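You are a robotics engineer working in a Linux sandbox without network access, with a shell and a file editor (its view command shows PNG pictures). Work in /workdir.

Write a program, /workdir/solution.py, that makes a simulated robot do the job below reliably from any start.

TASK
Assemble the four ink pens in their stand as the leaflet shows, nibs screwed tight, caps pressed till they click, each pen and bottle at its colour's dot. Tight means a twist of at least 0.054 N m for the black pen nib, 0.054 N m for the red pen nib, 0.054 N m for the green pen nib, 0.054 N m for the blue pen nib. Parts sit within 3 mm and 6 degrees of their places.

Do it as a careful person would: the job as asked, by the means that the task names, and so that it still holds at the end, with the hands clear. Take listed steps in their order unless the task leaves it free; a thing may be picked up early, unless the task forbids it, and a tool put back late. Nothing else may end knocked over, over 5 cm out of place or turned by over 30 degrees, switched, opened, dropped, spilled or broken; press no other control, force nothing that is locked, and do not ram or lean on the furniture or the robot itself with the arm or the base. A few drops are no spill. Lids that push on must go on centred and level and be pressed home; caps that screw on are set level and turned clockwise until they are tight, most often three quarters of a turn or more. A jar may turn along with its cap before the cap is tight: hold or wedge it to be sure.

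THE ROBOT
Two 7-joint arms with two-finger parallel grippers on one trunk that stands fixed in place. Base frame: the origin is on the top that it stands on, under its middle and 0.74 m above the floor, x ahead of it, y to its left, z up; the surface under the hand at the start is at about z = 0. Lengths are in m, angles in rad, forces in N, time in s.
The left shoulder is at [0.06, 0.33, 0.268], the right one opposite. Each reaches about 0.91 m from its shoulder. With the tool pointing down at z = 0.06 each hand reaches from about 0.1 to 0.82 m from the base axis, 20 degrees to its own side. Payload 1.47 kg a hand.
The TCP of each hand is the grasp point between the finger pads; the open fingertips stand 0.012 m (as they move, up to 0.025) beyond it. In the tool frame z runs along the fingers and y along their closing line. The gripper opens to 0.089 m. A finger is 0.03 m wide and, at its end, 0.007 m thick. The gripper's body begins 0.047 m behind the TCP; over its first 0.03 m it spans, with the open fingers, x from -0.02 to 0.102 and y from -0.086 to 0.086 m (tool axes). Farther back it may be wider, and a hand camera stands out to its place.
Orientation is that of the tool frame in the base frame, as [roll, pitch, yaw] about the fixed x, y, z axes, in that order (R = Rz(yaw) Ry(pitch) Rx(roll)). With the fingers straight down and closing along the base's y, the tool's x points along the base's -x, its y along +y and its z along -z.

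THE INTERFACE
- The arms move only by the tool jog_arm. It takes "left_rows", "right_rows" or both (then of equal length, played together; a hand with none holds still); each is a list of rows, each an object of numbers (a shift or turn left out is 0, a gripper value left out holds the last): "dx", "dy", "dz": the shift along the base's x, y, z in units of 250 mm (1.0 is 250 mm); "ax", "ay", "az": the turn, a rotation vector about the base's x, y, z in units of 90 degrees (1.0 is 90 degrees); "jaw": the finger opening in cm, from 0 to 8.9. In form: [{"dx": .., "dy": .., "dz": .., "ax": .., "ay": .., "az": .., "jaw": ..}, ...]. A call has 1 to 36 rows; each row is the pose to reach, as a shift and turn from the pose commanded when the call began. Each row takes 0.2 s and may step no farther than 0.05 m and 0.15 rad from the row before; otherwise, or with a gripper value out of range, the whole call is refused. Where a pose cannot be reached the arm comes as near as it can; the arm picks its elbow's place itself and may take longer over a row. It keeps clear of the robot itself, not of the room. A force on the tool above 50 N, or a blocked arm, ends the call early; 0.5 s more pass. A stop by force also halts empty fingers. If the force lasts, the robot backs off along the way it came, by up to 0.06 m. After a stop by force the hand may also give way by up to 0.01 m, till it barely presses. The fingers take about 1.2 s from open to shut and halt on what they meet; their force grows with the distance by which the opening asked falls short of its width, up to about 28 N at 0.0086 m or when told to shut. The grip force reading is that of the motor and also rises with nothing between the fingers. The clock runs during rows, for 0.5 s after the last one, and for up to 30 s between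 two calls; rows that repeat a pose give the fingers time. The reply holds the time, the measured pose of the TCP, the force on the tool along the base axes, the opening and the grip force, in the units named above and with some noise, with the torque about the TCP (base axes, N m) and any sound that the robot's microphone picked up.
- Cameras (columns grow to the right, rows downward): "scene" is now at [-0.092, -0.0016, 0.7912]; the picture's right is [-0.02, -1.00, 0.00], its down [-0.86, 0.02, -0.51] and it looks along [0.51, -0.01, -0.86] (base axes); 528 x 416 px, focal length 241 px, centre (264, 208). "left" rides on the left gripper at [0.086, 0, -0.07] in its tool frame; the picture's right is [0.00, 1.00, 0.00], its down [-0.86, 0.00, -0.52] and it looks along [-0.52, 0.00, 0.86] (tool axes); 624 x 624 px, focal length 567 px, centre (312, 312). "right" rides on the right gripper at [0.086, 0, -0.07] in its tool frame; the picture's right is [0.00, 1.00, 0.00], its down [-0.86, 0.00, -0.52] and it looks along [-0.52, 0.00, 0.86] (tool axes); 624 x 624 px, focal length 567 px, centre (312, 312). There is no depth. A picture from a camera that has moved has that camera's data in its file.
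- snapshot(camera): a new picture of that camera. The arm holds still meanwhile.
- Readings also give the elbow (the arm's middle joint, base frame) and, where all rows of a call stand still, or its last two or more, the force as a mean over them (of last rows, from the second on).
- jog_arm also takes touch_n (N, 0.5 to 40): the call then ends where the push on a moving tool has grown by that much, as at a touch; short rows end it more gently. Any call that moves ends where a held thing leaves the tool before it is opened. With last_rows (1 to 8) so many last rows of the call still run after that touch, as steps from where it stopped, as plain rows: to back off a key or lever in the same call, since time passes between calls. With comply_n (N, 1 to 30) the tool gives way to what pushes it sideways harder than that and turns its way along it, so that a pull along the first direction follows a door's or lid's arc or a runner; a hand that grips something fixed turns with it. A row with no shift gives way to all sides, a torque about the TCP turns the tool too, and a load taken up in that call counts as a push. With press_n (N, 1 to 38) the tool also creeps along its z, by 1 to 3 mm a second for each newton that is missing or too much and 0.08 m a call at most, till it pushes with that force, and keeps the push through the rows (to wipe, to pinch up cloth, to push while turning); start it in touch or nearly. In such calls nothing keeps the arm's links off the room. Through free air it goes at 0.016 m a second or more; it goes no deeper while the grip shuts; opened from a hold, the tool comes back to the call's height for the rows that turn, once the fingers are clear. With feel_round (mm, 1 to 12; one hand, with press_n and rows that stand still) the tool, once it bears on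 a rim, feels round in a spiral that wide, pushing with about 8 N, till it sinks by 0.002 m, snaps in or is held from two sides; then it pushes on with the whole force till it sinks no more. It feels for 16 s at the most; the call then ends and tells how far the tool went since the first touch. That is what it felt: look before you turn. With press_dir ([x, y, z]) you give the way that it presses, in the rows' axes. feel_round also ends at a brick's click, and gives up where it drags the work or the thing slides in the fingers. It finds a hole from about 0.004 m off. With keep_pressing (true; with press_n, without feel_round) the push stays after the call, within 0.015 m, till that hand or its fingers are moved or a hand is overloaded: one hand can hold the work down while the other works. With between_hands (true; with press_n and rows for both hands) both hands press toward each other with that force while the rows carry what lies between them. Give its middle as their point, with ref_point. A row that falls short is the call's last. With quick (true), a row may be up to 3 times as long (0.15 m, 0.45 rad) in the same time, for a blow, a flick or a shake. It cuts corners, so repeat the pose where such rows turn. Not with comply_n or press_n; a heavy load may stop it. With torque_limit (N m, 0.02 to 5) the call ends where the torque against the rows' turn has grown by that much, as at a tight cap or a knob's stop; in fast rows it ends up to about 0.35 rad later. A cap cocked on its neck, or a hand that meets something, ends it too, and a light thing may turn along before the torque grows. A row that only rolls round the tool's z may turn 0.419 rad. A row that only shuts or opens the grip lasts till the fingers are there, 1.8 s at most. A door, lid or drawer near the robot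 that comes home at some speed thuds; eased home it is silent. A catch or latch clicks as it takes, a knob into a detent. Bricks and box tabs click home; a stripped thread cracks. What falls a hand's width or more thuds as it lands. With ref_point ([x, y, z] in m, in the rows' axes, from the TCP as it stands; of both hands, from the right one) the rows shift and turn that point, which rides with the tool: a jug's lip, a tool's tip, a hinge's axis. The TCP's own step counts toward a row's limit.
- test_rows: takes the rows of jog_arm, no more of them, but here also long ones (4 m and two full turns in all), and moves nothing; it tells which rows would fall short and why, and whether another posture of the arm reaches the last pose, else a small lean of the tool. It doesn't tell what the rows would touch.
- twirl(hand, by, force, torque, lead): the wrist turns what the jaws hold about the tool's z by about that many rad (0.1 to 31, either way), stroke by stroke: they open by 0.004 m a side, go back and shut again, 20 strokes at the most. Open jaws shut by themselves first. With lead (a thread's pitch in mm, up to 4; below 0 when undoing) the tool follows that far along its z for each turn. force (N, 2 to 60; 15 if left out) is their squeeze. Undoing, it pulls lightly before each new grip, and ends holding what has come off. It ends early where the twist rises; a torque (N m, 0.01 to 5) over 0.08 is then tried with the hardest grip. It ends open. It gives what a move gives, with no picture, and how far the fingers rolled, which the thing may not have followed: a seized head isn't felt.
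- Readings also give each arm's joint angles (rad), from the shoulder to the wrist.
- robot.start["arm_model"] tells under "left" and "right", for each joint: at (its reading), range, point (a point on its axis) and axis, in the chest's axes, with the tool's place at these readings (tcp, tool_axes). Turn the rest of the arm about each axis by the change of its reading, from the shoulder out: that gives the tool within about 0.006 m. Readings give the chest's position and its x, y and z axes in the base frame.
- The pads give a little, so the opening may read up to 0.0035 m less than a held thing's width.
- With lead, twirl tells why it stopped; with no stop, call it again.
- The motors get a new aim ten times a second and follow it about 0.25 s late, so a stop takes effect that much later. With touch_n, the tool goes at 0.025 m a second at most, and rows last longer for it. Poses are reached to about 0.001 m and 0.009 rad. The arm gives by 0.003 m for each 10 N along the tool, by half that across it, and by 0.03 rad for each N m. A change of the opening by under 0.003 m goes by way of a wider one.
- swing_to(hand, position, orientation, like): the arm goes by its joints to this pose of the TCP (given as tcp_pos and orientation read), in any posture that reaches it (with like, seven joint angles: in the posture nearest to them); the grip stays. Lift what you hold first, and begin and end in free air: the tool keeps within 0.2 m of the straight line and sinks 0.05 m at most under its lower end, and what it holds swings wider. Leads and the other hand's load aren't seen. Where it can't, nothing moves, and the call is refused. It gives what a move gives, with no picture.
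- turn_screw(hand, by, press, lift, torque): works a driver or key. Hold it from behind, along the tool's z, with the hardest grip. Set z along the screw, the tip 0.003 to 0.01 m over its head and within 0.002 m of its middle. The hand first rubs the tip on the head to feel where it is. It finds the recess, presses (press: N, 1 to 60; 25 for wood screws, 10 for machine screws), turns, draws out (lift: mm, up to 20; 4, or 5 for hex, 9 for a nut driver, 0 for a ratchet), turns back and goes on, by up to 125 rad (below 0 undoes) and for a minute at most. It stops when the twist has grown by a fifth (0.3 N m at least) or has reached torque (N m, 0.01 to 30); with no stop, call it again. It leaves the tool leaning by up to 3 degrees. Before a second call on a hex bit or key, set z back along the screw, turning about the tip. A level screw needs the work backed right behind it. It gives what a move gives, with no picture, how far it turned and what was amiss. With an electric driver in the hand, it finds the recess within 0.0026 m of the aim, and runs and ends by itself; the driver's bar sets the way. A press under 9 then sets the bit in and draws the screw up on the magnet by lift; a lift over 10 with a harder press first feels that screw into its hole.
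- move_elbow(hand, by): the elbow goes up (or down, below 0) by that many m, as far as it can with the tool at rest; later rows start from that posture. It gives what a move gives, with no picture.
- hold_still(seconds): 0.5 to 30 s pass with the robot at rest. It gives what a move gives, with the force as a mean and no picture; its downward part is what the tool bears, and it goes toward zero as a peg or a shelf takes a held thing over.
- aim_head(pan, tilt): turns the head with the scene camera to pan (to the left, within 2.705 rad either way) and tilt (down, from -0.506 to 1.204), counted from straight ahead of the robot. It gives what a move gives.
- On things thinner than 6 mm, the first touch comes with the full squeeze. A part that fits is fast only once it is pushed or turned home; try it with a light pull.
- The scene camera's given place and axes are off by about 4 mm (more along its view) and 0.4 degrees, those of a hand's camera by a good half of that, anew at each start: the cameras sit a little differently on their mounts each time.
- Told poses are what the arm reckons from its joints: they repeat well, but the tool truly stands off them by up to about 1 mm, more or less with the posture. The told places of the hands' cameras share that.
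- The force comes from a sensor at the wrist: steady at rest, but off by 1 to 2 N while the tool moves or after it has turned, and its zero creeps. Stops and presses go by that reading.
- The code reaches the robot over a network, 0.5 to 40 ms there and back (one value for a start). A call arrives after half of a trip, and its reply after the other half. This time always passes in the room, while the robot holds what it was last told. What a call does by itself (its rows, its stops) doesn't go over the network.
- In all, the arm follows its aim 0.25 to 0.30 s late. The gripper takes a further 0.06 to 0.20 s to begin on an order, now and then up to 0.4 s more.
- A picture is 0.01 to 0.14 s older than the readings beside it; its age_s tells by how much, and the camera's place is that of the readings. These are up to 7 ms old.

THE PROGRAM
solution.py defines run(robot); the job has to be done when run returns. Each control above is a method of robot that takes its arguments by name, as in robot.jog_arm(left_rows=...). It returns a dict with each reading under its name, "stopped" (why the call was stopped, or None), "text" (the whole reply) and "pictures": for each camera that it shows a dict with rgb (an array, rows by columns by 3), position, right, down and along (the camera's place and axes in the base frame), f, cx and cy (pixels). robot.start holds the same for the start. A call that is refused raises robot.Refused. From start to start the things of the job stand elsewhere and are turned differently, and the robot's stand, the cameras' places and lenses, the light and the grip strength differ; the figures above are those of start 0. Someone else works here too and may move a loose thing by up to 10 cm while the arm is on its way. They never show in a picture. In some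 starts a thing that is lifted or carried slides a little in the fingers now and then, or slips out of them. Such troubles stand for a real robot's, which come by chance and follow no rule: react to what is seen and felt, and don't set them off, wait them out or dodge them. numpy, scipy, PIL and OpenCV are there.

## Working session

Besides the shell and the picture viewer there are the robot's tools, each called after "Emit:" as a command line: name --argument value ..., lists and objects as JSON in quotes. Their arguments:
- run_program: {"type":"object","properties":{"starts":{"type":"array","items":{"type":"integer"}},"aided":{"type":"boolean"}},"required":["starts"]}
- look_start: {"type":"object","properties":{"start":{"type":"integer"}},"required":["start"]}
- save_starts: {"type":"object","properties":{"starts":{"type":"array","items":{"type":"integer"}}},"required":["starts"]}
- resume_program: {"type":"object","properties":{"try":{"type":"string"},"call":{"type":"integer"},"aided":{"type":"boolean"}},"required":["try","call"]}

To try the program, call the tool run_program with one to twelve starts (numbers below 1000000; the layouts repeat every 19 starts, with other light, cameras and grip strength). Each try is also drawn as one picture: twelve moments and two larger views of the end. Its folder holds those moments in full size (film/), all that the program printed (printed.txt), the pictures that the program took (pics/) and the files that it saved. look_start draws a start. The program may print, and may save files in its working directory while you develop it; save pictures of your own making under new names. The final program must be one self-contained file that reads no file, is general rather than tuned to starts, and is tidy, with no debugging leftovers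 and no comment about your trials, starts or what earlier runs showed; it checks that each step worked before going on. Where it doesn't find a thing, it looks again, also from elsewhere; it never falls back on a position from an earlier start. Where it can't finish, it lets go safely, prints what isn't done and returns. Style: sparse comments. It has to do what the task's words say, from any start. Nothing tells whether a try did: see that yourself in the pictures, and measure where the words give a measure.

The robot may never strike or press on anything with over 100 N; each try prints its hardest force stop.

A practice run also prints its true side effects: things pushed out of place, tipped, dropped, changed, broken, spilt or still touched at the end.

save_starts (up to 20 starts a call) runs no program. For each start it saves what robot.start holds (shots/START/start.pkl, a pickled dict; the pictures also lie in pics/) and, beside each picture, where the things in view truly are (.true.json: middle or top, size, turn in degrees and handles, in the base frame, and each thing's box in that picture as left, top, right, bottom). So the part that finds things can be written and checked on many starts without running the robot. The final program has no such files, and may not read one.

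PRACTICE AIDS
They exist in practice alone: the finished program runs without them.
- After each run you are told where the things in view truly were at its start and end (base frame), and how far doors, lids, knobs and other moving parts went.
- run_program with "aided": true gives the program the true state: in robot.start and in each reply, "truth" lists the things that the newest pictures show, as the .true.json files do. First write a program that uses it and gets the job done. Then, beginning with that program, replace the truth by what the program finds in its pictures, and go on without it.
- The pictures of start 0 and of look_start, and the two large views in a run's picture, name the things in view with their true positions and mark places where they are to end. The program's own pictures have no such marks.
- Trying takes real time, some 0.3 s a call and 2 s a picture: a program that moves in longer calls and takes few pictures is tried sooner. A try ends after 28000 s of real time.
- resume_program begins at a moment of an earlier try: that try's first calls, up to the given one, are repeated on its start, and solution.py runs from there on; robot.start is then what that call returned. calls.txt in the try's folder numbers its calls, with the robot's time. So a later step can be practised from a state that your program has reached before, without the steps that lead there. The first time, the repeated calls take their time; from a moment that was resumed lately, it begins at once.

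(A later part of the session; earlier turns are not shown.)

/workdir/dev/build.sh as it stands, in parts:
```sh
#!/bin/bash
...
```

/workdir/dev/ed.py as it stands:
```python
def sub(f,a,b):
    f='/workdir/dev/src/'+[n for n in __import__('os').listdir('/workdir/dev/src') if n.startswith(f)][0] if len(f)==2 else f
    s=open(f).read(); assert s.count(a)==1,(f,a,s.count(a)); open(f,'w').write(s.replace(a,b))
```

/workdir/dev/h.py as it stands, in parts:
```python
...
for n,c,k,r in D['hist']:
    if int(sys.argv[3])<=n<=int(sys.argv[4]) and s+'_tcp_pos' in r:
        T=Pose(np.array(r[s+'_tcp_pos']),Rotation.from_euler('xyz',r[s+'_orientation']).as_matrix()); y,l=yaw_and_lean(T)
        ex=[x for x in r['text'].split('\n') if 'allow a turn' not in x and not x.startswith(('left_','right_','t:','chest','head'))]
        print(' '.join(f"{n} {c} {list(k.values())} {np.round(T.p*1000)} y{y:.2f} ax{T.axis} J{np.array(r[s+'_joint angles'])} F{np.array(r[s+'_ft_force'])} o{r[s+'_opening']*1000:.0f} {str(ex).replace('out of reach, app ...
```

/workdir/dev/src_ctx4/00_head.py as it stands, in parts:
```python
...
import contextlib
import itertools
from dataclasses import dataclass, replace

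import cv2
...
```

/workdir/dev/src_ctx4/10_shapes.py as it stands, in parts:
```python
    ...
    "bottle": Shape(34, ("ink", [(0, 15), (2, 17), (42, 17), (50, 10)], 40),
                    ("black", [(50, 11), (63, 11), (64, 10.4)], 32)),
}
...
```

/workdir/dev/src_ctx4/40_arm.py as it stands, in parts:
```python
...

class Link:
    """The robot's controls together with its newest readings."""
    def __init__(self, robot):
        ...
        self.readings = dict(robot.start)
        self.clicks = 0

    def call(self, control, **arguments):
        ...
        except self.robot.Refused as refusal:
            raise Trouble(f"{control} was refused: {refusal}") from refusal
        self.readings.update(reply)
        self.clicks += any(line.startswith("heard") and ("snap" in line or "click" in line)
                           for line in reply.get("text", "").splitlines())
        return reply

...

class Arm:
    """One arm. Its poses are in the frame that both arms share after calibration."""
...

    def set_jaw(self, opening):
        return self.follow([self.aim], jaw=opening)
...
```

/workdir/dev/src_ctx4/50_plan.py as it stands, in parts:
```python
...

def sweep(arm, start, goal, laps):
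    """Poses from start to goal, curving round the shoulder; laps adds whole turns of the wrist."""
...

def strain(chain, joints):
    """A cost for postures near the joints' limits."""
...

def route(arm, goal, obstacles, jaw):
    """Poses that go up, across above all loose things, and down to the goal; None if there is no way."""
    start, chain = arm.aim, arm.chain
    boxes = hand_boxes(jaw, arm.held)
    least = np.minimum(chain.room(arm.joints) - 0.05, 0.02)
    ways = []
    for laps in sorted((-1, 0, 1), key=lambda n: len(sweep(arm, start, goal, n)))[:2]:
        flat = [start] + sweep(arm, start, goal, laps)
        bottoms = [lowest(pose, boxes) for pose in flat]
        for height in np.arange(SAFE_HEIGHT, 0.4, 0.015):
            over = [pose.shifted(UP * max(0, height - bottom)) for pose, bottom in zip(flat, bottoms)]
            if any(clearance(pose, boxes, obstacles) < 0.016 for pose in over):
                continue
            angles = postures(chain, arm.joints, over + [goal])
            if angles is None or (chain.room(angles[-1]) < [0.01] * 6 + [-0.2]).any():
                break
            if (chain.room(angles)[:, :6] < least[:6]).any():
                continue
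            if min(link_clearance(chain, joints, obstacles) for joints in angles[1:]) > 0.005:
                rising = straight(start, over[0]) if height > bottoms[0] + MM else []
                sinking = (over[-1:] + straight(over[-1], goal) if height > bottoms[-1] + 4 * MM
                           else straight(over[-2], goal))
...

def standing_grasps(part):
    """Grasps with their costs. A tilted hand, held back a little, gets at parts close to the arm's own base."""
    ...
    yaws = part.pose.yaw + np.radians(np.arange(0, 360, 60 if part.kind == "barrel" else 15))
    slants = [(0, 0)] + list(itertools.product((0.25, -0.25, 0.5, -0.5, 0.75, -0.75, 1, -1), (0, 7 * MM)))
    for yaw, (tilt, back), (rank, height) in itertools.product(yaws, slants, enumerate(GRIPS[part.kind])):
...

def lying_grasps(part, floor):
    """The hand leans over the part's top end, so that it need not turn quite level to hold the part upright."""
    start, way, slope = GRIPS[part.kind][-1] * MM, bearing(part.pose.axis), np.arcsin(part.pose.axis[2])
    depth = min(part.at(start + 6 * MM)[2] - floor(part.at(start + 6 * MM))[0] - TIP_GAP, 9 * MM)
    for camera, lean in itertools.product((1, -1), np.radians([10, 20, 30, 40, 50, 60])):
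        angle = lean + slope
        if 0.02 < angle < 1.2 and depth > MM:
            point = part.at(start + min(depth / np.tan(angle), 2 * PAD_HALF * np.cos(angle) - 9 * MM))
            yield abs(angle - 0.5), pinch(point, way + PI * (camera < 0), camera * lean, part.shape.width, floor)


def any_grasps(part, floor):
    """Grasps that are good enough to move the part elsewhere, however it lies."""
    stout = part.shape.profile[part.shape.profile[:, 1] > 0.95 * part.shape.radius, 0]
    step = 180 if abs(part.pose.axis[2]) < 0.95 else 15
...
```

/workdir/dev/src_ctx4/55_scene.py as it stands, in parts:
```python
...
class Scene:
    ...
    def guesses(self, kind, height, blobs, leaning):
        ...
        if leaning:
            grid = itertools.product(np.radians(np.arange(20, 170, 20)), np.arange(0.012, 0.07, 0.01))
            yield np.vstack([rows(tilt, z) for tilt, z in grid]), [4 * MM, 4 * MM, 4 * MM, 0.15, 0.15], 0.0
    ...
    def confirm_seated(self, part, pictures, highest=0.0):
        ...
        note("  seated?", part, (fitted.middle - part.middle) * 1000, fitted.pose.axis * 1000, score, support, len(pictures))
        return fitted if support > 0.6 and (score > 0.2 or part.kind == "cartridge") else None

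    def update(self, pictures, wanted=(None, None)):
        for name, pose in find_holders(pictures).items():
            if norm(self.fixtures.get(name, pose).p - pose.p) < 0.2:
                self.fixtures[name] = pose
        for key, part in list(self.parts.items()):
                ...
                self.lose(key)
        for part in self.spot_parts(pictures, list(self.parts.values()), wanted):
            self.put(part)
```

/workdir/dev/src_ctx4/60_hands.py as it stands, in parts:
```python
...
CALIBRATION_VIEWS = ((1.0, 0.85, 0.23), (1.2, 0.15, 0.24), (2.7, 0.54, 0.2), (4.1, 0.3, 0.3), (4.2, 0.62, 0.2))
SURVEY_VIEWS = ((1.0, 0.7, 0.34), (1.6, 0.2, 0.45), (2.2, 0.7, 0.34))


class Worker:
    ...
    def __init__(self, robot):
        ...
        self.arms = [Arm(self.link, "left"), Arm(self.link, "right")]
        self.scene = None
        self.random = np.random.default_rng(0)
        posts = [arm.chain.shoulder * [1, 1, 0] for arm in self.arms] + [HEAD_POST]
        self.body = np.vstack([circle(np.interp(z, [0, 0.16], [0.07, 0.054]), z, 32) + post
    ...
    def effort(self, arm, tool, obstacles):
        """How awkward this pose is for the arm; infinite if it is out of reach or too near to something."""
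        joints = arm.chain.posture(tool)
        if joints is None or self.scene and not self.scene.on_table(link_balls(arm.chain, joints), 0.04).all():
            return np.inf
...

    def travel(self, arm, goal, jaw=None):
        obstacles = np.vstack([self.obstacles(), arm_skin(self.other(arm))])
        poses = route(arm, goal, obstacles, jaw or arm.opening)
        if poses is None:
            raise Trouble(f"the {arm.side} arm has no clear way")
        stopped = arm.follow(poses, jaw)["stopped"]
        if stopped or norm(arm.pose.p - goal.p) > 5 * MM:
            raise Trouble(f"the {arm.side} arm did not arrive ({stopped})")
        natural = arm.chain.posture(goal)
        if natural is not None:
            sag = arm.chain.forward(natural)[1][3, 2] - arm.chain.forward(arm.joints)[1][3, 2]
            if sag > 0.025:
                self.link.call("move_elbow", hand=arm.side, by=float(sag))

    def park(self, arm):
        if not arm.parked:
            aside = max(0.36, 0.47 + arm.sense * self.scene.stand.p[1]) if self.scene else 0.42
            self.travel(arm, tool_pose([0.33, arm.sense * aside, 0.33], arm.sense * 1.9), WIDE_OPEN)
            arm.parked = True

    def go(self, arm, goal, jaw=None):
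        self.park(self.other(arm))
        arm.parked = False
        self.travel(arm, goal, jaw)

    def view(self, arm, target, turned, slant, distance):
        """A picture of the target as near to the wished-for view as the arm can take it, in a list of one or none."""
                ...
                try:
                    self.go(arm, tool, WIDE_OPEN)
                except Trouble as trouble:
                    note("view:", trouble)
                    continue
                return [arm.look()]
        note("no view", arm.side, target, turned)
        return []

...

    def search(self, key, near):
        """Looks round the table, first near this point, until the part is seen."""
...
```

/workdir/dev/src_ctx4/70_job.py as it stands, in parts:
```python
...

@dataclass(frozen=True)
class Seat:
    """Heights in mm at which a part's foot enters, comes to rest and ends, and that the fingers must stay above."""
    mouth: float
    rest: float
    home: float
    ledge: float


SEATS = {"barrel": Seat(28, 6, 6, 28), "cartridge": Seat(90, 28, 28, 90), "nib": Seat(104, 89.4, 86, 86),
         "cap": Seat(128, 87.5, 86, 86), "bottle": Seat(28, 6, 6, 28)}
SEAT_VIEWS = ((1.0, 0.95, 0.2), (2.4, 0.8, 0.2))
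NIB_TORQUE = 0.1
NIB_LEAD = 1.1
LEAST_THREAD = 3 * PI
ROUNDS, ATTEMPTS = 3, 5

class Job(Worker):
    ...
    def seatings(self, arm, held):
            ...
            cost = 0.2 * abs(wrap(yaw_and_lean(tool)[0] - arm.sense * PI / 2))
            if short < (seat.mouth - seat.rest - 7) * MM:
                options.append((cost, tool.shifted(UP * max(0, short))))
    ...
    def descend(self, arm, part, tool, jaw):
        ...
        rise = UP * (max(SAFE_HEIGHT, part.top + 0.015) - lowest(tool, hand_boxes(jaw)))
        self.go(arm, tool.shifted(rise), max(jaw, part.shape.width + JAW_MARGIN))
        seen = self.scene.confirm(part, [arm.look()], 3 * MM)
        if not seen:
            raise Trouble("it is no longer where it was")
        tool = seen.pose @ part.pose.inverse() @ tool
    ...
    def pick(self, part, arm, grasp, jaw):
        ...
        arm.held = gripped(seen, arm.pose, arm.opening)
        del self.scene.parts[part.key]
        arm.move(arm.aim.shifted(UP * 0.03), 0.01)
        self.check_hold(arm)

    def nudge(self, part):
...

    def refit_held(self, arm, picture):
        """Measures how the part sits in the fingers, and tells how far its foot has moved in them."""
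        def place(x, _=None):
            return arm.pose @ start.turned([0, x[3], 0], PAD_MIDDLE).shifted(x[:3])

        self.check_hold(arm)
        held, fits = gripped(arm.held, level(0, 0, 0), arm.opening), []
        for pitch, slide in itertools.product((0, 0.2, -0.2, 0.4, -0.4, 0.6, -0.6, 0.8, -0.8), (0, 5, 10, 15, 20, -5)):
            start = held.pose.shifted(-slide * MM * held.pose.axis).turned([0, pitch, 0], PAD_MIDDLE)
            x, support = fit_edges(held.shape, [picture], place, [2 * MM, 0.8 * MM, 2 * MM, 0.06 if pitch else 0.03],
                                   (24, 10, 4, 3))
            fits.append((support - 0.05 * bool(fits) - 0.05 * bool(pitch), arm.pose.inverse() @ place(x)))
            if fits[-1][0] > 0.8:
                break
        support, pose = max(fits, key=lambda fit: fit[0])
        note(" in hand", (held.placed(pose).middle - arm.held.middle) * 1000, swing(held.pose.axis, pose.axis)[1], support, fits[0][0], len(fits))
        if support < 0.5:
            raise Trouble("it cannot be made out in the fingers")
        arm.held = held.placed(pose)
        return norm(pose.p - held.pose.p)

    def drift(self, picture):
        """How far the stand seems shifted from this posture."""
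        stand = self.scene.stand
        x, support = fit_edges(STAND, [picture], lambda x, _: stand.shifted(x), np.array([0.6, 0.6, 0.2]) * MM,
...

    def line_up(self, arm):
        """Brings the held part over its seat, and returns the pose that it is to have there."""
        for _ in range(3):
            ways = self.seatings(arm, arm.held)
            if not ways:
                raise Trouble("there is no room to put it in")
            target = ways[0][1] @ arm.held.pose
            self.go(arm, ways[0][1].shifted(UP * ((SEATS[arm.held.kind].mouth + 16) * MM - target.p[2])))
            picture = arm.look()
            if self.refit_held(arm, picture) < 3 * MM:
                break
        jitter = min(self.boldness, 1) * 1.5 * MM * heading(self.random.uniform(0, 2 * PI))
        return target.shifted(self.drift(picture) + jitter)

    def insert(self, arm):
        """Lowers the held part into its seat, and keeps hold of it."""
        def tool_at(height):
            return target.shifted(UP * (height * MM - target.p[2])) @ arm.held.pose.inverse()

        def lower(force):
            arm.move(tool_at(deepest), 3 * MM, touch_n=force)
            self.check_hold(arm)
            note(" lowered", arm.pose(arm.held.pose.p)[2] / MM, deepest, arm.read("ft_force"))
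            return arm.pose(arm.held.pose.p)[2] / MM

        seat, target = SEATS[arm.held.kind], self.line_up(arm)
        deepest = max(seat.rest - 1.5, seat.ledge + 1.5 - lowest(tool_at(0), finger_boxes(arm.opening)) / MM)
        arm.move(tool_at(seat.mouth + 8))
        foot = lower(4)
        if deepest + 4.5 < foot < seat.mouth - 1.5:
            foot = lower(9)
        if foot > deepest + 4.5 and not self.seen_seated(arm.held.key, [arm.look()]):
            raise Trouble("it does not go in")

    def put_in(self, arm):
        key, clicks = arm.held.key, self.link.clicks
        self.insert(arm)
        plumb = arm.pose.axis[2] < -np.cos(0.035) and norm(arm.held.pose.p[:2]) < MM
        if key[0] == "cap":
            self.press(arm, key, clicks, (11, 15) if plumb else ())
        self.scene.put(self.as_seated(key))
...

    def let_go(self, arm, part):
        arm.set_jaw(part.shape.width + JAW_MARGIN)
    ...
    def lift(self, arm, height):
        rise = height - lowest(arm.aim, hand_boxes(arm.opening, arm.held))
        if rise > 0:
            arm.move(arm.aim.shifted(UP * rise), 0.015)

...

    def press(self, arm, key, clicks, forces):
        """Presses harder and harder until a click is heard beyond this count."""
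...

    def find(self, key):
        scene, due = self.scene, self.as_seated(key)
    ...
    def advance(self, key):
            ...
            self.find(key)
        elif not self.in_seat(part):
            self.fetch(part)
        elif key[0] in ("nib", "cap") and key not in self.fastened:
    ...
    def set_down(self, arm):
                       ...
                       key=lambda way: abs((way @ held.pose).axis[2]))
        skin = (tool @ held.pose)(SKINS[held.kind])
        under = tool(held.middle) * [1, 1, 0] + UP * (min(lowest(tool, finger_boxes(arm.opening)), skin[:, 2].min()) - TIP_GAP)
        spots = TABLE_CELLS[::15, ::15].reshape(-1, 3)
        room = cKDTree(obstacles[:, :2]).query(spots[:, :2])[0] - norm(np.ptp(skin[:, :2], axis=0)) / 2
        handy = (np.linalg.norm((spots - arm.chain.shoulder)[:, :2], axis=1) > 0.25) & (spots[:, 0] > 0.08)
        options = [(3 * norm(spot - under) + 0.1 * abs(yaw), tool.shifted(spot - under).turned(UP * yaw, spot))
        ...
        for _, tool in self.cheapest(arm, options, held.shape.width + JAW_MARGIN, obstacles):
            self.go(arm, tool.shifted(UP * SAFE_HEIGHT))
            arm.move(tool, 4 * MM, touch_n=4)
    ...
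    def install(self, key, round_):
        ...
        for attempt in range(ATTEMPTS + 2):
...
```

```bash
cd /workdir/dev && python3 - <<'E'
from ed import sub
import re
def between(f,a,b,new):
    import os
    f='/workdir/dev/src/'+[n for n in os.listdir('/workdir/dev/src') if n.startswith(f)][0]
    s=open(f).read(); assert s.count(a)==1,(a,s.count(a)); i=s.index(a); j=s.index(b,i) if b else len(s)
    open(f,'w').write(s[:i]+new+s[j:])
open('ed.py','a').write('''
def between(f,a,b,new):
    import os
    f='/workdir/dev/src/'+[n for n in os.listdir('/workdir/dev/src') if n.startswith(f)][0]
    s=open(f).read(); assert s.count(a)==1,(a,s.count(a)); i=s.index(a); j=s.index(b,i) if b else len(s)
    open(f,'w').write(s[:i]+new+s[j:])
''')
sub('10','[(50, 11), (63, 11), (64, 10.4)]','[(50, 11.5), (63, 11.5), (64, 10.9)]')

# ---- arm
sub('40','''class Link:''','''class OutOfReach(Trouble):
    """The arm cannot get to a pose; another one may do."""


class Link:''')
sub('40','''        self.clicks = 0
''','''        self.subject = None
        self.clicked = set()
''')
sub('40','''        self.clicks += any(line.startswith("heard") and ("snap" in line or "click" in line)
                           for line in reply.get("text", "").splitlines())
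''','''        if re.search(r"^heard.*(snap|click)", reply.get("text", ""), re.MULTILINE):
            self.clicked.add(self.subject)
''')
sub('00','import itertools\n','import itertools\nimport re\n')
sub('40','''    def set_jaw(self, opening):''','''    def swing(self, goal, joints):
        told = goal.shifted(-self.offset)
        reply = self.link.call("swing_to", hand=self.side, position=told.p.tolist(), like=joints.tolist(),
                               orientation=Rotation.from_matrix(told.R).as_euler("xyz").tolist())
        self.commanded, self.arrivals = told, 6
        self.refine_aim(moved=False)
        return reply

    def reaches(self, poses):
        return "fall short" not in self.link.call("test_rows", **self.rows(poses))["text"]

    def set_jaw(self, opening):''')
sub('40','raise Trouble(f"{control} was refused','raise OutOfReach(f"{control} was refused')

# ---- plan
between('50','def sweep(','def strain(','')
between('50','def route(','def standing_grasps(','''def route(arm, goal, obstacles, jaw):
    """Poses and joint angles along a swing above all loose things, from over the hand to over the goal."""
    def clear(pose, joints):
        return (lowest(pose, boxes) > SAFE_HEIGHT - 8 * MM and clearance(pose, boxes, obstacles) > margin
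                and link_clearance(chain, joints, obstacles) > margin - 0.01)

    chain, boxes = arm.chain, hand_boxes(jaw, arm.held)
    for margin, height in itertools.product((0.015, 0.005), np.arange(SAFE_HEIGHT, 0.4, 0.015)):
        first, last = (pose.shifted(UP * max(0, height - lowest(pose, boxes))) for pose in (arm.aim, goal))
        begin, end = chain.solve(first, arm.joints), chain.posture(last)
        if begin is None or end is None:
            continue
        count = int(max(norm(last.p - first.p) / 0.02, norm(end - begin) / 0.1)) + 2
        angles = np.linspace(begin, end, count)
        way = list(zip([first] + [chain.forward(joints)[0] for joints in angles[1:-1]] + [last], angles))
        if all(clear(*stop) for stop in way[:0:-1]):
            return way
    raise OutOfReach(f"the {arm.side} arm has no clear way")


''')
sub('50','(0, 7 * MM)))','(0, 7 * MM, 11 * MM)))')
between('50','def lying_grasps(','def any_grasps(','''def lying_grasps(part, floor):
    """The hand leans over the part's top end, so that it need not turn quite level to hold the part upright."""
    way, slope = bearing(part.pose.axis), np.arcsin(part.pose.axis[2])
    grips = enumerate(GRIPS[part.kind])
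    for (rank, height), camera, lean in itertools.product(grips, (1, -1), np.radians([10, 20, 30, 40, 50, 60])):
        point, angle = part.at(height * MM), lean + slope
        depth = min(point[2] - floor(point)[0] - TIP_GAP, 10 * MM)
        if 0.15 < angle < 1.2 and depth > MM:
            tool = tool_pose(np.zeros(3), way + PI * (camera < 0), np.cross(UP, heading(way)) * lean)
            crossing = camera * (min(depth / np.sin(lean), 2 * PAD_HALF - 6 * MM) - PAD_HALF)
            yield 0.2 * rank + 2 * abs(angle - 0.5), tool.shifted(point - tool([crossing, 0, fingertip(part.shape.width)]))


''')

# ---- scene
sub('55','''        return fitted if support > 0.6 and (score > 0.2 or part.kind == "cartridge") else None
''','''        alike = self.shows_pale_end(fitted, pictures) if part.kind == "cartridge" else score > 0.2
        return fitted if support > 0.6 and alike else None

    def shows_pale_end(self, cartridge, pictures):
        """Whether the cartridge's end is evenly bright, where an empty barrel would show its dark bore."""
        verdicts, others = [], [part for part in self.parts.values() if part.colour != cartridge.colour]
        for picture in pictures:
            front = unit((picture.pose.p - cartridge.middle) * [1, 1, 0]) * cartridge.shape.radius
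            spots = np.linspace(cartridge.at(66 * MM), cartridge.at(74 * MM), 17) + front
            if (picture.shows(spots) & ~hidden(picture, spots, others)).all():
                paleness = sample(picture.image, picture.project(spots)).min(1)
                verdicts.append(paleness.min() > 0.45 * paleness.max())
        return any(verdicts) and all(verdicts)
''')
sub('55','np.arange(0.012, 0.07, 0.01))','np.arange(0.012, 0.1, 0.012))')

# ---- hands
sub('60','''SURVEY_VIEWS = ((1.0, 0.7, 0.34), (1.6, 0.2, 0.45), (2.2, 0.7, 0.34))
''','''SURVEY_VIEWS = ((1.0, 0.7, 0.34), (1.6, 0.2, 0.45), (2.2, 0.7, 0.34))
CLOSE_VIEWS = ((1.0, 0.7, 0.25), (2.4, 0.4, 0.25), (3.8, 0.6, 0.25))
''')
sub('60','''        self.scene = None
''','''        self.scene = None
        self.barred = []
''')
sub('60','''        joints = arm.chain.posture(tool)
        if joints is None or''','''        if any(arm is which and norm((tool.p - pose.p)[:2]) < 3 * MM and norm(tool.R - pose.R) < 0.2
               for which, pose in self.barred):
            return np.inf
        joints = arm.chain.posture(tool)
        if joints is None or''')
between('60','    def travel(','    def park(','''    def travel(self, arm, goal, jaw=None):
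        """Goes up, across and down. An empty hand swings by its joints, while a part is carried slowly."""
        def check(reply, pose):
            if reply["stopped"]:
                raise Trouble(f"the {arm.side} arm was stopped: {reply['stopped']}")
            if norm(arm.pose.p - pose.p) > 0.01:
                raise OutOfReach(f"the {arm.side} arm fell short")

        obstacles = np.vstack([self.obstacles(), arm_skin(self.other(arm))])
        poses, angles = zip(*route(arm, goal, obstacles, jaw or arm.opening))
        if poses[0].p[2] > arm.aim.p[2] + MM or jaw and abs(jaw - arm.opening) > 2 * MM:
            check(arm.move(poses[0], 0.03, jaw=jaw), poses[0])
        legs = int(np.abs(angles[-1] - angles[0])[:6].max() / (0.8 if arm.held else 1.5)) + 1
        for leg in np.array_split(np.arange(1, len(poses)), legs):
            end = leg[-1]
            if arm.held:
                check(arm.follow(in_steps([arm.aim, *poses[leg[0]:end + 1]])), poses[end])
            if not arm.held or np.abs(arm.joints - angles[end]).max() > 0.25:
                check(arm.swing(poses[end], angles[end]), poses[end])
                if np.abs(arm.joints - angles[end]).max() > 0.3: note("  POSTURE", arm.joints, angles[end])
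        if poses[-1].p[2] > goal.p[2] + MM:
            check(arm.move(goal, 0.03), goal)

''')
between('60','    def go(','    def view(','''    def go(self, arm, goal, jaw=None, then=None):
        """Takes the arm to the goal, and makes sure that it could go on from there to a further pose."""
        self.park(self.other(arm))
        arm.parked = False
        try:
            self.travel(arm, goal, jaw)
            if then and not arm.reaches(straight(goal, then)):
                raise OutOfReach(f"the {arm.side} arm cannot get down there")
        except OutOfReach as reason:
            note("  BARRED", reason, goal.p * 1000, goal.axis)
            self.barred.append((arm, goal))
            raise

''')
sub('60','''                try:
                    self.go(arm, tool, WIDE_OPEN)
                except Trouble as trouble:
                    note("view:", trouble)
                    continue
                return [arm.look()]
''','''                with contextlib.suppress(OutOfReach):
                    self.go(arm, tool, WIDE_OPEN)
                    return [arm.look()]
''')
between('60','    def search(',None,'''    def examine(self, key, spot):
        """Looks closely at this spot, and tells whether the part is there."""
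        self.scene.lose(key)
        self.scene.update(self.look_at(spot, CLOSE_VIEWS, self.random.uniform(0, 0.8)), key)
        return key in self.scene.parts and norm(self.scene.parts[key].middle - spot) < 0.05

    def search(self, key, near):
        """Looks round the table, first near this point, until the part has been seen from close by."""
        scene = self.scene
        spots = scene.stand([(x, y, 0) for x in (-0.12, 0.12) for y in (-0.46, -0.23, 0, 0.23, 0.46)])
        spots = sorted(spots, key=lambda spot: norm(spot - near))
        for spot, more in [(near, 0.0), (near, 2.8)] + [(spot, self.random.uniform(0, 3)) for spot in spots]:
            scene.update(self.look_at(spot * [1, 1, 0] + 0.02 * UP, SURVEY_VIEWS, more), key)
            if any(key in scene.parts and self.examine(key, scene.parts[key].middle) for _ in range(2)):
                return
        raise Missing("it is nowhere in sight")


''')
sub('55','''    def update(self, pictures, wanted=(None, None)):
''','''    def update(self, pictures, wanted=(None, None)):
        if not pictures:
            return
''')
sub('40','''class Arm:''','''def in_steps(way):
    """The poses of a way after its first one, with more between them where a row would be too long."""
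    poses = []
    for a, b in zip(way, way[1:]):
        poses += straight(a, b) if norm(b.p - a.p) > 0.04 or norm(turn_vector(b.R @ a.R.T)) > 0.14 else [b]
    return poses


class Arm:''')
E
```

```text
(no output)
```

```bash
cd /workdir/dev && python3 - <<'E'
from ed import sub,between
between('60','    def examine(',None,'''    def examine(self, key):
        """Looks at the part from close by, and tells whether it is really there."""
        self.scene.lose(key)
        self.scene.update(self.look_at(self.scene.lost[key].middle, CLOSE_VIEWS, self.random.uniform(0, 0.8)), key)
        self.examined = self.scene.parts.get(key)
        return key in self.scene.parts

    def search(self, key, near):
        """Looks round the table, first near this point, until the part is seen."""
        spots = self.scene.stand([(x, y, 0) for x in (-0.12, 0.12) for y in (-0.46, -0.23, 0, 0.23, 0.46)])
        spots = sorted(spots, key=lambda spot: norm(spot - near))
        for spot, more in [(near, 0.0), (near, 2.8)] + [(spot, self.random.uniform(0, 3)) for spot in spots]:
            self.scene.update(self.look_at(spot * [1, 1, 0] + 0.02 * UP, SURVEY_VIEWS, more), key)
            if key in self.scene.parts and self.examine(key):
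                return
        raise Missing("it is nowhere in sight")


''')
sub('60','''        self.barred = []
''','''        self.barred = []
        self.examined = None
''')
between('55','''        for name, pose in find_holders(pictures).items():''','''        for part in self.spot_parts(pictures, list(self.parts''','''        floors = {key: self.floor(part.middle)[0] for key, part in self.parts.items() if key not in self.seated}
        for name, pose in find_holders(pictures).items():
            shift = norm(self.fixtures.get(name, pose).p - pose.p)
            if shift < 0.2:
                self.fixtures[name] = pose
            for key, floor in floors.items():
                if 0.01 < shift < 0.2 and abs(floor - pose.p[2]) < 1.5 * MM:
                    self.lose(key)
        for key in floors.keys() & self.parts.keys():
            if self.likeness(self.parts[key], Evidence(pictures))[1] > 0.8:
                self.lose(key)
''')

# ---- job
between('70','@dataclass(frozen=True)\nclass Seat','SEAT_VIEWS =','''@dataclass(frozen=True)
class Seat:
    """Heights in mm where a part's foot enters, is caught, comes to rest and ends, and that the fingers stay above."""
    mouth: float
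    caught: float
    rest: float
    home: float
    ledge: float


SEATS = {"barrel": Seat(28, 21, 6, 6, 28), "cartridge": Seat(90, 76, 28, 28, 90), "nib": Seat(104, 97, 89.4, 86, 86),
         "cap": Seat(128, 114, 87.5, 86, 86), "bottle": Seat(28, 21, 6, 6, 28)}
AIMS = np.array([0, 1.8, -1.8, 3.6, -3.6]) * MM
''')
sub('70','''            if short < (seat.mouth - seat.rest - 7) * MM:''','''            if short < (seat.caught - seat.rest) * MM:''')
sub('70','''        self.go(arm, tool.shifted(rise), max(jaw, part.shape.width + JAW_MARGIN))
        seen = self.scene.confirm(part, [arm.look()], 3 * MM)
        if not seen:
''','''        self.go(arm, tool.shifted(rise), max(jaw, part.shape.width + JAW_MARGIN), then=tool)
        picture = arm.look()
        cut_off = np.abs(picture.project(part.pose(SKINS[part.kind])) - picture.centre).max() > picture.centre.min()
        seen = part if cut_off and part is self.examined else self.scene.confirm(part, [picture], 3 * MM)
        if not seen:
''')
between('70','    def refit_held(','    def drift(','''    def refit_held(self, arm, picture):
        """Measures how the part sits in the fingers, and tells how far its foot has moved in them."""
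        def place(x, _=None):
            return arm.pose @ start.turned([0, x[3], 0], PAD_MIDDLE).shifted(x[:3] @ ways)

        self.check_hold(arm)
        held, fits = gripped(arm.held, level(0, 0, 0), arm.opening), []
        ways = np.array([np.cross([0, 1, 0], held.pose.axis), [0, 1, 0], held.pose.axis])
        for (doubt, across, pitch), slide in itertools.product(SHIFTS_IN_HAND, (0, 5, 10, 15, 20, -5)):
            doubt += 0.03 * bool(slide)
            if any(rating > 0.95 - doubt for rating, _ in fits):
                continue
            start = held.pose.shifted(np.array([across, 0, -slide]) * MM @ ways).turned([0, pitch, 0], PAD_MIDDLE)
            spread = [(1.5 if across or pitch else 0.7) * MM, 0.8 * MM, 1.5 * MM, 0.05 if pitch else 0.012]
            x, support = fit_edges(held.shape, [picture], place, spread, (24, 10, 4, 3))
            fits.append((support - doubt, arm.pose.inverse() @ place(x)))
        rating, pose = max(fits, key=lambda fit: fit[0])
        note(" in hand", (held.placed(pose).middle - arm.held.middle) * 1000, swing(held.pose.axis, pose.axis)[1], rating, fits[0][0], len(fits))
        if rating < 0.4:
            raise Trouble("it cannot be made out in the fingers")
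        arm.held = held.placed(pose)
        return norm(pose.p - held.pose.p)

''')
sub('70','''NIB_TORQUE = 0.1''','''SHIFTS_IN_HAND = ([(0.0, 0, 0)] + [(0.08, across, 0) for across in (4, -4, 8, -8)]
                  + [(0.14, 0, pitch) for pitch in (0.15, -0.15, 0.35, -0.35, 0.55, -0.55, 0.75, -0.75)])
NIB_TORQUE = 0.1''')
between('70','    def line_up(','    def let_go(','''    def line_up(self, arm):
        """Brings the held part over its seat, and returns the pose that it is to have there."""
        for _ in range(3):
            ways = self.seatings(arm, arm.held)
            if not ways:
                raise Trouble("there is no room to put it in")
            tool = ways[0][1]
            target = tool @ arm.held.pose
            self.go(arm, tool.shifted(UP * ((SEATS[arm.held.kind].mouth + 16) * MM - target.p[2])), then=tool)
            picture = arm.look()
            if self.refit_held(arm, picture) < 3 * MM:
                break
        return target.shifted(self.drift(picture))

    def insert(self, arm, aside):
        """Lowers the held part, aimed this far ahead along the camera's view, and tells whether it went in."""
        def tool_at(height):
            return target.shifted(UP * (height * MM - target.p[2])) @ arm.held.pose.inverse()

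        def foot():
            return arm.pose(arm.held.pose.p)[2] / MM

        def lower(force):
            heights = np.r_[np.arange(seat.mouth + 4, seat.mouth - 5, -1.5), np.arange(seat.mouth - 6, 0, -3)]
            arm.follow([tool_at(h) for h in heights if deepest + 1 < h < foot()] + [tool_at(deepest)], touch_n=force)
            self.check_hold(arm)
            note(" lowered", foot(), deepest, arm.read("ft_force"))

        seat, target = SEATS[arm.held.kind], self.line_up(arm)
        target = target.shifted(aside * np.cross(UP, arm.pose.R[:, 1]))
        deepest = max(seat.rest, seat.ledge + 1.5 - lowest(tool_at(0), finger_boxes(arm.opening)) / MM)
        arm.move(tool_at(seat.mouth + 7))
        self.check_hold(arm)
        lower(4)
        if deepest + 4 < foot() < seat.mouth - 1.5:
            lower(8)
        if foot() < max(seat.caught, deepest + 1.5):
            return True
        arm.move(tool_at(seat.mouth + 16), 6 * MM)
        return False

    def put_in(self, arm):
        key = arm.held.key
        if not any(self.insert(arm, aside) for aside in AIMS):
            self.set_down(arm)
            raise Trouble("it does not go in")
        self.scene.put(self.as_seated(key))
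        arm.held = None
        self.let_go(arm, self.scene.parts[key])
        self.inspect(key, [arm.look()])

''')
between('70','    def press(','    def find(','''    def press(self, arm, key):
        """Presses on the cap with shut fingers, harder and harder until it has clicked."""
        for force in CAP_FORCES:
            arm.follow([arm.aim] * 3, press_n=force, press_dir=[0, 0, -1])
            note(" press", force, key in self.link.clicked, arm.pose.p * 1000)
            if key in self.link.clicked:
                self.fastened.add(key)
                return
        raise Trouble("it did not click")

    def fasten(self, key):
        """Screws on a nib or presses home a cap that rests loose on its pen."""
        part = self.as_seated(key)
        if part.kind == "nib":
            arm = self.reach_seated(key, GRIPS["nib"][0] * MM, part.shape.width + JAW_MARGIN)
            self.screw(arm, key)
        else:
            arm = self.reach_seated(key, part.shape.length, 0)
            self.press(arm, key)
            self.lift(arm, part.top + 0.02)
        self.let_go(arm, part)
        self.inspect(key, [arm.look()])

''')
sub('70','''NIB_LEAD = 1.1
''','''NIB_LEAD = 1.1
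CAP_FORCES = (12, 18, 26)
''')
sub('70','''        del self.scene.parts[part.key]
''','''        del self.scene.parts[part.key]
        self.link.clicked.discard(part.key)
        self.fastened.discard(part.key)
''')
sub('70','''        if rise > 0:
            arm.move(arm.aim.shifted(UP * rise), 0.015)''','''        if rise > 2 * MM:
            arm.move(arm.aim.shifted(UP * rise), 0.015)''')
sub('70','''        elif not self.in_seat(part):
''','''        elif not part.upright and part is not self.examined:
            self.examine(key)
        elif not self.in_seat(part):
''')
sub('70','''            try:
                while attempt < ATTEMPTS and key not in self.scene.seated:
                    self.advance(key)
                for arm in self.arms:
                    if arm.held:
                        self.set_down(arm)
                        self.scene.lose(key)
                return
''','''            try:
                while attempt < ATTEMPTS and key not in self.scene.seated:
                    self.within_reach(self.advance, key)
                for arm in self.arms:
                    if arm.held:
                        self.within_reach(self.set_down, arm)
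                        self.scene.lose(key)
                return
''')
sub('70','''        for attempt in range(ATTEMPTS + 2):
''','''        self.link.subject, self.barred = key, []
        for attempt in range(ATTEMPTS + 2):
''')
sub('60','''    def view(self, arm''','''    def within_reach(self, action, *arguments):
        """Repeats an action while it picks poses that turn out to be beyond the arm; those are then avoided."""
        for _ in range(8):
            with contextlib.suppress(OutOfReach):
                return action(*arguments)
        return action(*arguments)

    def view(self, arm''')
between('70','''        handy = (np.linalg''','''            self.go(arm, tool.shifted(UP * SAFE_HEIGHT))''','''        handy = (np.linalg.norm((spots - arm.chain.shoulder)[:, :2], axis=1) > 0.29) & (spots[:, 0] > 0.08)
        options = [(3 * norm(spot - under) + 0.1 * abs(yaw) - 0.3 * (yawed(yaw) @ axis) @ heading(bearing(spot - arm.chain.shoulder)),
                    tool.shifted(spot - under).turned(UP * yaw, spot))
                   for spot in spots[(room > 0.045) & handy & self.scene.on_table(spots, -0.1)]
                   if arm in self.nearest_arms(spot) for yaw in np.arange(-4, 4) * PI / 4]
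        tools = [tool for _, tool in self.cheapest(arm, options, held.shape.width + JAW_MARGIN, obstacles, 8)]
        for tool in itertools.chain((tool for tool in tools if self.plan_pick(held.placed(tool @ held.pose), True)), tools):
''')
sub('70','''        skin = (tool @ held.pose)(SKINS[held.kind])
''','''        skin, axis = (tool @ held.pose)(SKINS[held.kind]), (tool @ held.pose).axis
''')
sub('70','''            self.go(arm, tool.shifted(UP * SAFE_HEIGHT))''','''            self.go(arm, tool.shifted(UP * SAFE_HEIGHT), then=tool)''')
E
sed -n '/def fetch/,/def check_hold/p;/def advance/,/def set_down/p' src/70_job.py
```

```text
    def fetch(self, part):
        """Takes the part up; one that cannot be taken so as to go into its seat is moved to a better place first."""
        if plan := self.plan_pick(part, to_seat=True):
            self.pick(part, *plan)
            return
        if plan := self.plan_pick(part, to_seat=False):
            self.pick(part, *plan)
            self.set_down(plan[0])
        else:
            self.nudge(part)
        raise Trouble("it had to be moved first")

    def check_hold(self, arm):
    def advance(self, key):
        """Does the next thing that the part needs."""
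        part, carriers = self.scene.parts.get(key), [arm for arm in self.arms if arm.held]
        note("ADVANCE", key, part, len(carriers))
        if carriers:
            self.put_in(carriers[0])
        elif not part:
            self.find(key)
        elif not part.upright and part is not self.examined:
            self.examine(key)
        elif not self.in_seat(part):
            self.fetch(part)
        elif key[0] in ("nib", "cap") and key not in self.fastened:
            self.fasten(key)
        else:
            self.scene.seated.add(key)

    def recover(self, key):
        """Lifts the hand clear. Unless the part is still in the fingers, it has to be found anew."""
        for arm in self.arms:
            if arm.held:
                arm.set_jaw(0)
            if arm.held and not arm.holds:
                part, arm.held = arm.held, None
                self.scene.put(part.placed(level(*arm.pose(part.middle)[:2], 0)))
            if not arm.parked:
                if not arm.held and arm.read("finger_force") > 2:
                    arm.set_jaw(min(arm.opening + JAW_MARGIN, WIDE_OPEN))
                self.lift(arm, 0.15)
        self.scene.lose(key)

    def set_down(self, arm):
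```

```bash
cd /workdir/dev && python3 - <<'E'
from ed import sub,between
between('70','    def fetch(','    def check_hold(','''    def fetch(self, part):
        """Takes the part up, if possible so that it can go straight into its seat."""
        plan = self.plan_pick(part, to_seat=True) or self.plan_pick(part, to_seat=False)
        if not plan:
            self.nudge(part)
            raise Trouble("it had to be pushed clear first")
        self.pick(part, *plan)

''')
sub('70','''        if not any(self.insert(arm, aside) for aside in AIMS):
            self.set_down(arm)
            raise Trouble("it does not go in")
''','''        if not (self.seatings(arm, arm.held) and any(self.insert(arm, aside) for aside in AIMS)):
            self.within_reach(self.set_down, arm)
            raise Trouble("it does not go in as it was held")
''')
E
cat > x_force.py <<'E'

# forced drops, no screwing or pressing
_F=dict(rng=None,done=set(),P=0.55,left=None)
_follow=Arm.follow
def _dropping(self,poses,jaw=None,**o):
    if self.held and not o and jaw is None:
        if _F['rng'] is None: _F['rng']=np.random.default_rng(int(abs(self.mount.p[0])*1e9))
        if self.held.key not in _F['done']:
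            _F['done'].add(self.held.key); _F['left']=int(_F['rng'].integers(4,36)) if _F['rng'].random()<_F['P'] else None
        k=_F['left']
        if k is not None and k<min(len(poses),33):
            _F['left']=None; rows=self.rows((poses+[poses[-1]]*2)[:k+3])
            for j,r in enumerate(rows[self.side+'_rows']): r['jaw']=0 if j<k else self.held.shape.width*100+0.8
            self.link.call('jog_arm',**rows); self.forget_aim(); note('FORCED',self.held.key,poses[k](self.held.middle)*1000)
            return dict(stopped='forced')
        if k is not None: _F['left']-=len(poses)
    elif o: _F['left']=None
    return _follow(self,poses,jaw,**o)
Arm.follow=_dropping
Arm.holds=property(lambda self: 0.5*self.held.shape.width<self.opening<self.held.shape.width+0.005)
SEATS['nib']=Seat(104,97,89.4,89.4,86); SEATS['cap']=Seat(131,117,88,88,86)
Job.fasten=lambda self,key: self.fastened.add(key)
ROUNDS=1; ATTEMPTS=6
def _step2(self,kind):
    order=list(SEATS); i=order.index(kind)
    for key in sorted((k for k in ALL_PARTS if k[0]==kind),key=lambda k:-self.scene.places[k[1]]):
        if i in (0,4) or (order[i-1],key[1]) in self.scene.seated:
            self.install(key,0)
            if key not in self.scene.seated: note('FAILED',key)
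    return True
Job.step=_step2
E
cat > t24.py <<'E'
# planning mock: no pictures
from lib import *
def setj(arm,pose,j):
    r=arm.link.readings; s=arm.side; r[s+'_tcp_pos']=pose.p; r[s+'_orientation']=Rotation.from_matrix(pose.R).as_euler('xyz'); r[s+'_joint angles']=j; arm.commanded=pose
log=[]
def travel(self,arm,goal,jaw=None):
    t=time.time(); obstacles=np.vstack([self.obstacles(),arm_skin(self.other(arm))])
    way=route(arm,goal,obstacles,jaw or arm.opening); b=hand_boxes(jaw or arm.opening,arm.held)
    lows=[lowest(p,b) for p,_ in way]; log.append((lows[0],min(lows),max(lows),lows[-1],len(way),time.time()-t))
    if jaw: arm.link.readings[arm.side+'_opening']=jaw
    setj(arm,goal,arm.chain.solve(goal,way[-1][1]))
Worker.travel=travel
def mock(job,p):
    plan=job.plan_pick(p,True)
    if not plan: return 'NOPLAN' if job.plan_pick(p,False) else 'NOGRASP'
    arm,tool,jaw=plan
    job.go(arm,tool.shifted(UP*(max(SAFE_HEIGHT,p.top+.015)-lowest(tool,hand_boxes(jaw)))),jaw)
    setj(arm,tool,arm.chain.solve(tool,arm.joints)); arm.held=gripped(p,tool); job.scene.parts.pop(p.key,None); arm.link.readings[arm.side+'_opening']=p.shape.width
    def seat():
        w=job.seatings(arm,arm.held)
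        if not w: return None
        t=w[0][1]; job.go(arm,t.shifted(UP*((SEATS[p.kind].mouth+16)*MM-(t@arm.held.pose).p[2]))); return t
    t=job.within_reach(seat); arm.held=None
    if t is None: return 'NOSEAT'
    return '%s%.1f %.0f-%.0f n%d'%(arm.side[0],norm(yaw_and_lean(t)[1]),log[-1][1]*1000,log[-1][2]*1000,log[-1][4])
def setup(run):
    D,E,get=load2(run)
    class R: start=D['start']
    job=Job(R); n=[n for n in E if E[n]['scene'] and len(E[n]['scene']['parts'])>10][0]; job.scene=get(n).scene; return job
if __name__=='__main__':
  for run in sys.argv[1:]:
    job=setup(run); S=job.scene; o=[]
    for k in ALL_PARTS:
        job.barred=[]
        if k in S.parts: o.append(k[0][:3]+' '+job.within_reach(mock,job,S.parts[k])+' B'*len(job.barred))
        S.put(job.as_seated(k))
    print(run,'; '.join(o),'maxT %.1f'%max(l[5] for l in log))
E
python3 t24.py 015_start{0,4,8,10,14,16}
```

```text
015_start0 bar l0.0 105-107 n14; bar l0.0 105-107 n15; bar l0.3 105-135 n20; bar l0.3 105-131 n22; car l0.3 105-111 n12; car l0.5 120-136 n15; car l0.0 105-110 n15; car l0.0 105-124 n20; nib r0.0 149-150 n27; nib r0.0 105-120 n23; nib r0.0 105-120 n16; nib r0.3 120-134 n12; cap NOPLAN; cap r0.0 150-154 n27; cap r0.0 150-156 n26; cap r0.0 150-151 n25; bot r0.0 150-166 n27; bot l0.0 150-152 n21 maxT 0.1
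015_start4 bar l0.3 105-111 n15; bar l0.0 105-115 n32; bar l0.5 105-159 n22; bar l0.2 105-154 n23; car l0.3 105-124 n13; car l0.5 105-144 n17; car l0.0 105-123 n27; car l0.2 105-141 n20; nib r0.0 105-120 n26; nib r0.3 120-125 n19; nib r0.5 120-128 n14; nib r0.7 120-126 n14; cap r0.5 150-164 n29; cap r0.5 150-158 n21; cap r0.3 149-150 n22; cap r0.0 150-157 n25; bot r0.0 150-160 n15; bot l0.0 150-156 n15 maxT 0.2
015_start8 bar l0.0 105-107 n17; bar l0.0 104-106 n19; bar l0.3 105-130 n24; bar l0.3 105-129 n25; car l0.2 105-111 n15; car l0.3 120-140 n19; car l0.0 105-111 n19; car l0.0 105-125 n22; nib r1.0 115-135 n26; nib r0.3 120-141 n16; nib r0.3 120-140 n14; nib r0.5 120-144 n15; cap r0.3 150-183 n25; cap r0.0 150-167 n24; cap r0.0 150-156 n24; cap r0.0 150-153 n28; bot r0.0 150-159 n27; bot l0.0 150-151 n16 maxT 0.2
015_start10 bar l0.0 105-115 n15; bar l0.0 105-113 n18; bar l0.2 105-148 n23; bar l0.3 105-143 n23; car l0.0 105-121 n13; car l0.2 105-134 n16; car l0.0 105-117 n19; car l0.0 105-135 n21; nib NOPLAN; nib r0.0 105-122 n19; nib r0.3 120-127 n16; nib r0.5 120-124 n17; cap r0.9 110-153 n32; cap NOPLAN; cap r0.0 149-150 n24; cap r0.0 150-150 n16; bot r0.0 150-158 n20; bot l0.0 150-159 n16 maxT 0.2
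015_start14 bar l0.0 105-118 n14; bar l0.0 105-119 n24; bar l0.3 105-134 n15; bar l0.0 105-151 n20; car l0.0 105-113 n22; car l0.0 105-121 n24; car l0.0 105-118 n20; car l0.0 105-130 n22; nib r0.0 105-120 n23; nib r0.0 105-120 n17; nib r1.4 100-135 n29; nib r0.5 120-127 n10; cap r0.5 150-174 n22; cap r0.0 150-154 n24; cap r0.0 149-150 n25; cap r0.0 150-156 n18; bot r0.0 150-158 n18; bot r0.0 120-135 n20 maxT 0.2
015_start16 bar l0.0 105-108 n35; bar l0.0 105-106 n20; bar l0.5 105-122 n22; bar l0.2 105-128 n24; car l0.3 105-110 n15; car l0.5 120-137 n17; car l0.0 105-110 n21; car l0.0 105-126 n23; nib r0.0 105-124 n28; nib r0.0 105-128 n19; nib r0.2 120-132 n12; nib r0.5 120-140 n14; cap r0.8 150-207 n24; cap r0.3 150-171 n22; cap r0.3 150-159 n20; cap r0.0 149-150 n26; bot r0.0 150-159 n24; bot l0.0 150-161 n16 maxT 0.2
```

```bash
cd /workdir/dev && cat > t25.py <<'E'
from t24 import *
def why(job,p):
    print(p.key,p.middle*1000,p.pose.axis); arm=job.nearest_arms(p.middle)[0]; ob=job.obstacles(p.key); b=hand_boxes(p.shape.width+.005)
    for c,t in list(lying_grasps(p,job.scene.floor))[-12:]:
        print('  %.2f lean %.2f cam%d low %.0f body %.0f gap %.1f eff %.2f seat'%(c,norm(yaw_and_lean(t)[1]),t.R[2,0]>0,lowest(t,BODY_BOXES)*1000,clearance(t,b,job.body)*1000,clearance(t,b,ob)*1000,job.effort(arm,t,ob)),[round(w[0],2) for w in job.seatings(arm,gripped(p,t))])
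for run in sys.argv[1:]:
    job=setup(run); S=job.scene
    for k in ALL_PARTS:
        if k in S.parts and not S.parts[k].upright and k!=('cap','black'): why(job,S.parts[k])
        S.put(job.as_seated(k))
E
python3 t25.py 015_start{10,14}
```

```text
('nib', 'black') [ 348.88 -308.37    7.01] [-0.08  0.95 -0.31]
  0.78 lean 0.52 cam0 low 33 body 30 gap -4.5 eff 0.15 seat [np.float64(0.65)]
  0.43 lean 0.70 cam0 low 12 body 30 gap -9.9 eff 0.96 seat [np.float64(0.21)]
  0.32 lean 0.87 cam0 low -10 body 30 gap -13.7 eff inf seat [np.float64(0.38)]
  0.67 lean 1.05 cam0 low -31 body 30 gap -20.1 eff inf seat [np.float64(0.06)]
  0.98 lean 0.52 cam1 low 57 body 30 gap -3.7 eff 0.39 seat [np.float64(0.0)]
  0.63 lean 0.70 cam1 low 48 body 30 gap -2.9 eff inf seat [np.float64(0.0)]
  0.52 lean 0.87 cam1 low 35 body 30 gap -4.4 eff inf seat [np.float64(0.0)]
  0.87 lean 1.05 cam1 low 16 body 30 gap -21.5 eff inf seat [np.float64(0.0)]
  0.98 lean 0.52 cam0 low 33 body 30 gap -3.7 eff 0.19 seat [np.float64(0.65)]
  0.63 lean 0.70 cam0 low 12 body 30 gap -11.4 eff inf seat [np.float64(0.21)]
  0.52 lean 0.87 cam0 low -10 body 30 gap -13.7 eff inf seat [np.float64(0.38)]
  0.87 lean 1.05 cam0 low -31 body 30 gap -21.5 eff inf seat [np.float64(0.06)]
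('cap', 'red') [ 288.65 -479.87    9.69] [ 0.05 -1.   -0.  ]
  0.85 lean 0.17 cam1 low 73 body 30 gap -3.5 eff 0.18 seat [np.float64(0.31)]
  0.50 lean 0.35 cam1 low 64 body 30 gap -4.5 eff 0.33 seat [np.float64(0.26)]
  0.25 lean 0.52 cam1 low 57 body 30 gap -4.5 eff 0.42 seat [np.float64(0.26)]
  0.60 lean 0.70 cam1 low 48 body 30 gap -4.6 eff 0.45 seat [np.float64(0.23)]
  0.94 lean 0.87 cam1 low 35 body 30 gap -5.7 eff 0.47 seat [np.float64(0.15)]
  1.29 lean 1.05 cam1 low 16 body 30 gap -4.1 eff 0.46 seat [np.float64(0.01)]
  0.85 lean 0.17 cam0 low 73 body 30 gap -3.5 eff 0.00 seat [np.float64(1.26)]
  0.50 lean 0.35 cam0 low 53 body 30 gap -4.5 eff 0.00 seat [np.float64(0.67)]
  0.25 lean 0.52 cam0 low 33 body 30 gap -4.5 eff 0.00 seat [np.float64(0.44)]
  0.60 lean 0.70 cam0 low 12 body 30 gap -4.6 eff 0.00 seat [np.float64(0.11)]
  0.94 lean 0.87 cam0 low -10 body 30 gap -5.7 eff 0.00 seat [np.float64(0.0)]
  1.29 lean 1.05 cam0 low -31 body 30 gap -4.1 eff 0.00 seat [np.float64(0.0)]
('nib', 'green') [ 275.67 -314.4     7.14] [ 0.37  0.88 -0.31]
  0.78 lean 0.52 cam0 low 33 body 30 gap 1.8 eff 0.05 seat [np.float64(0.18)]
  0.43 lean 0.70 cam0 low 12 body 30 gap -11.2 eff 0.88 seat [np.float64(0.07)]
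  0.32 lean 0.87 cam0 low -10 body 30 gap -8.5 eff inf seat [np.float64(0.2)]
  0.67 lean 1.05 cam0 low -31 body 30 gap -18.6 eff inf seat [np.float64(0.04)]
  0.98 lean 0.52 cam1 low 57 body 30 gap 1.8 eff 0.51 seat [np.float64(0.96)]
  0.63 lean 0.70 cam1 low 48 body 30 gap 2.1 eff 1.44 seat [np.float64(0.22)]
  0.52 lean 0.87 cam1 low 35 body 30 gap -2.3 eff inf seat [np.float64(0.22)]
  0.87 lean 1.05 cam1 low 16 body 30 gap -20.0 eff inf seat [np.float64(0.26)]
  0.98 lean 0.52 cam0 low 33 body 30 gap 1.8 eff 0.08 seat [np.float64(0.17)]
  0.63 lean 0.70 cam0 low 12 body 30 gap -11.5 eff 0.93 seat [np.float64(0.07)]
  0.52 lean 0.87 cam0 low -10 body 30 gap -8.9 eff inf seat [np.float64(0.2)]
  0.87 lean 1.05 cam0 low -31 body 30 gap -20.0 eff inf seat [np.float64(0.04)]
```

```bash
cd /workdir
dev/build.sh dev/x_log.py dev/x_force.py && python3 -m pyflakes solution.py 2>/dev/null | head
```

```text
(no output)
```

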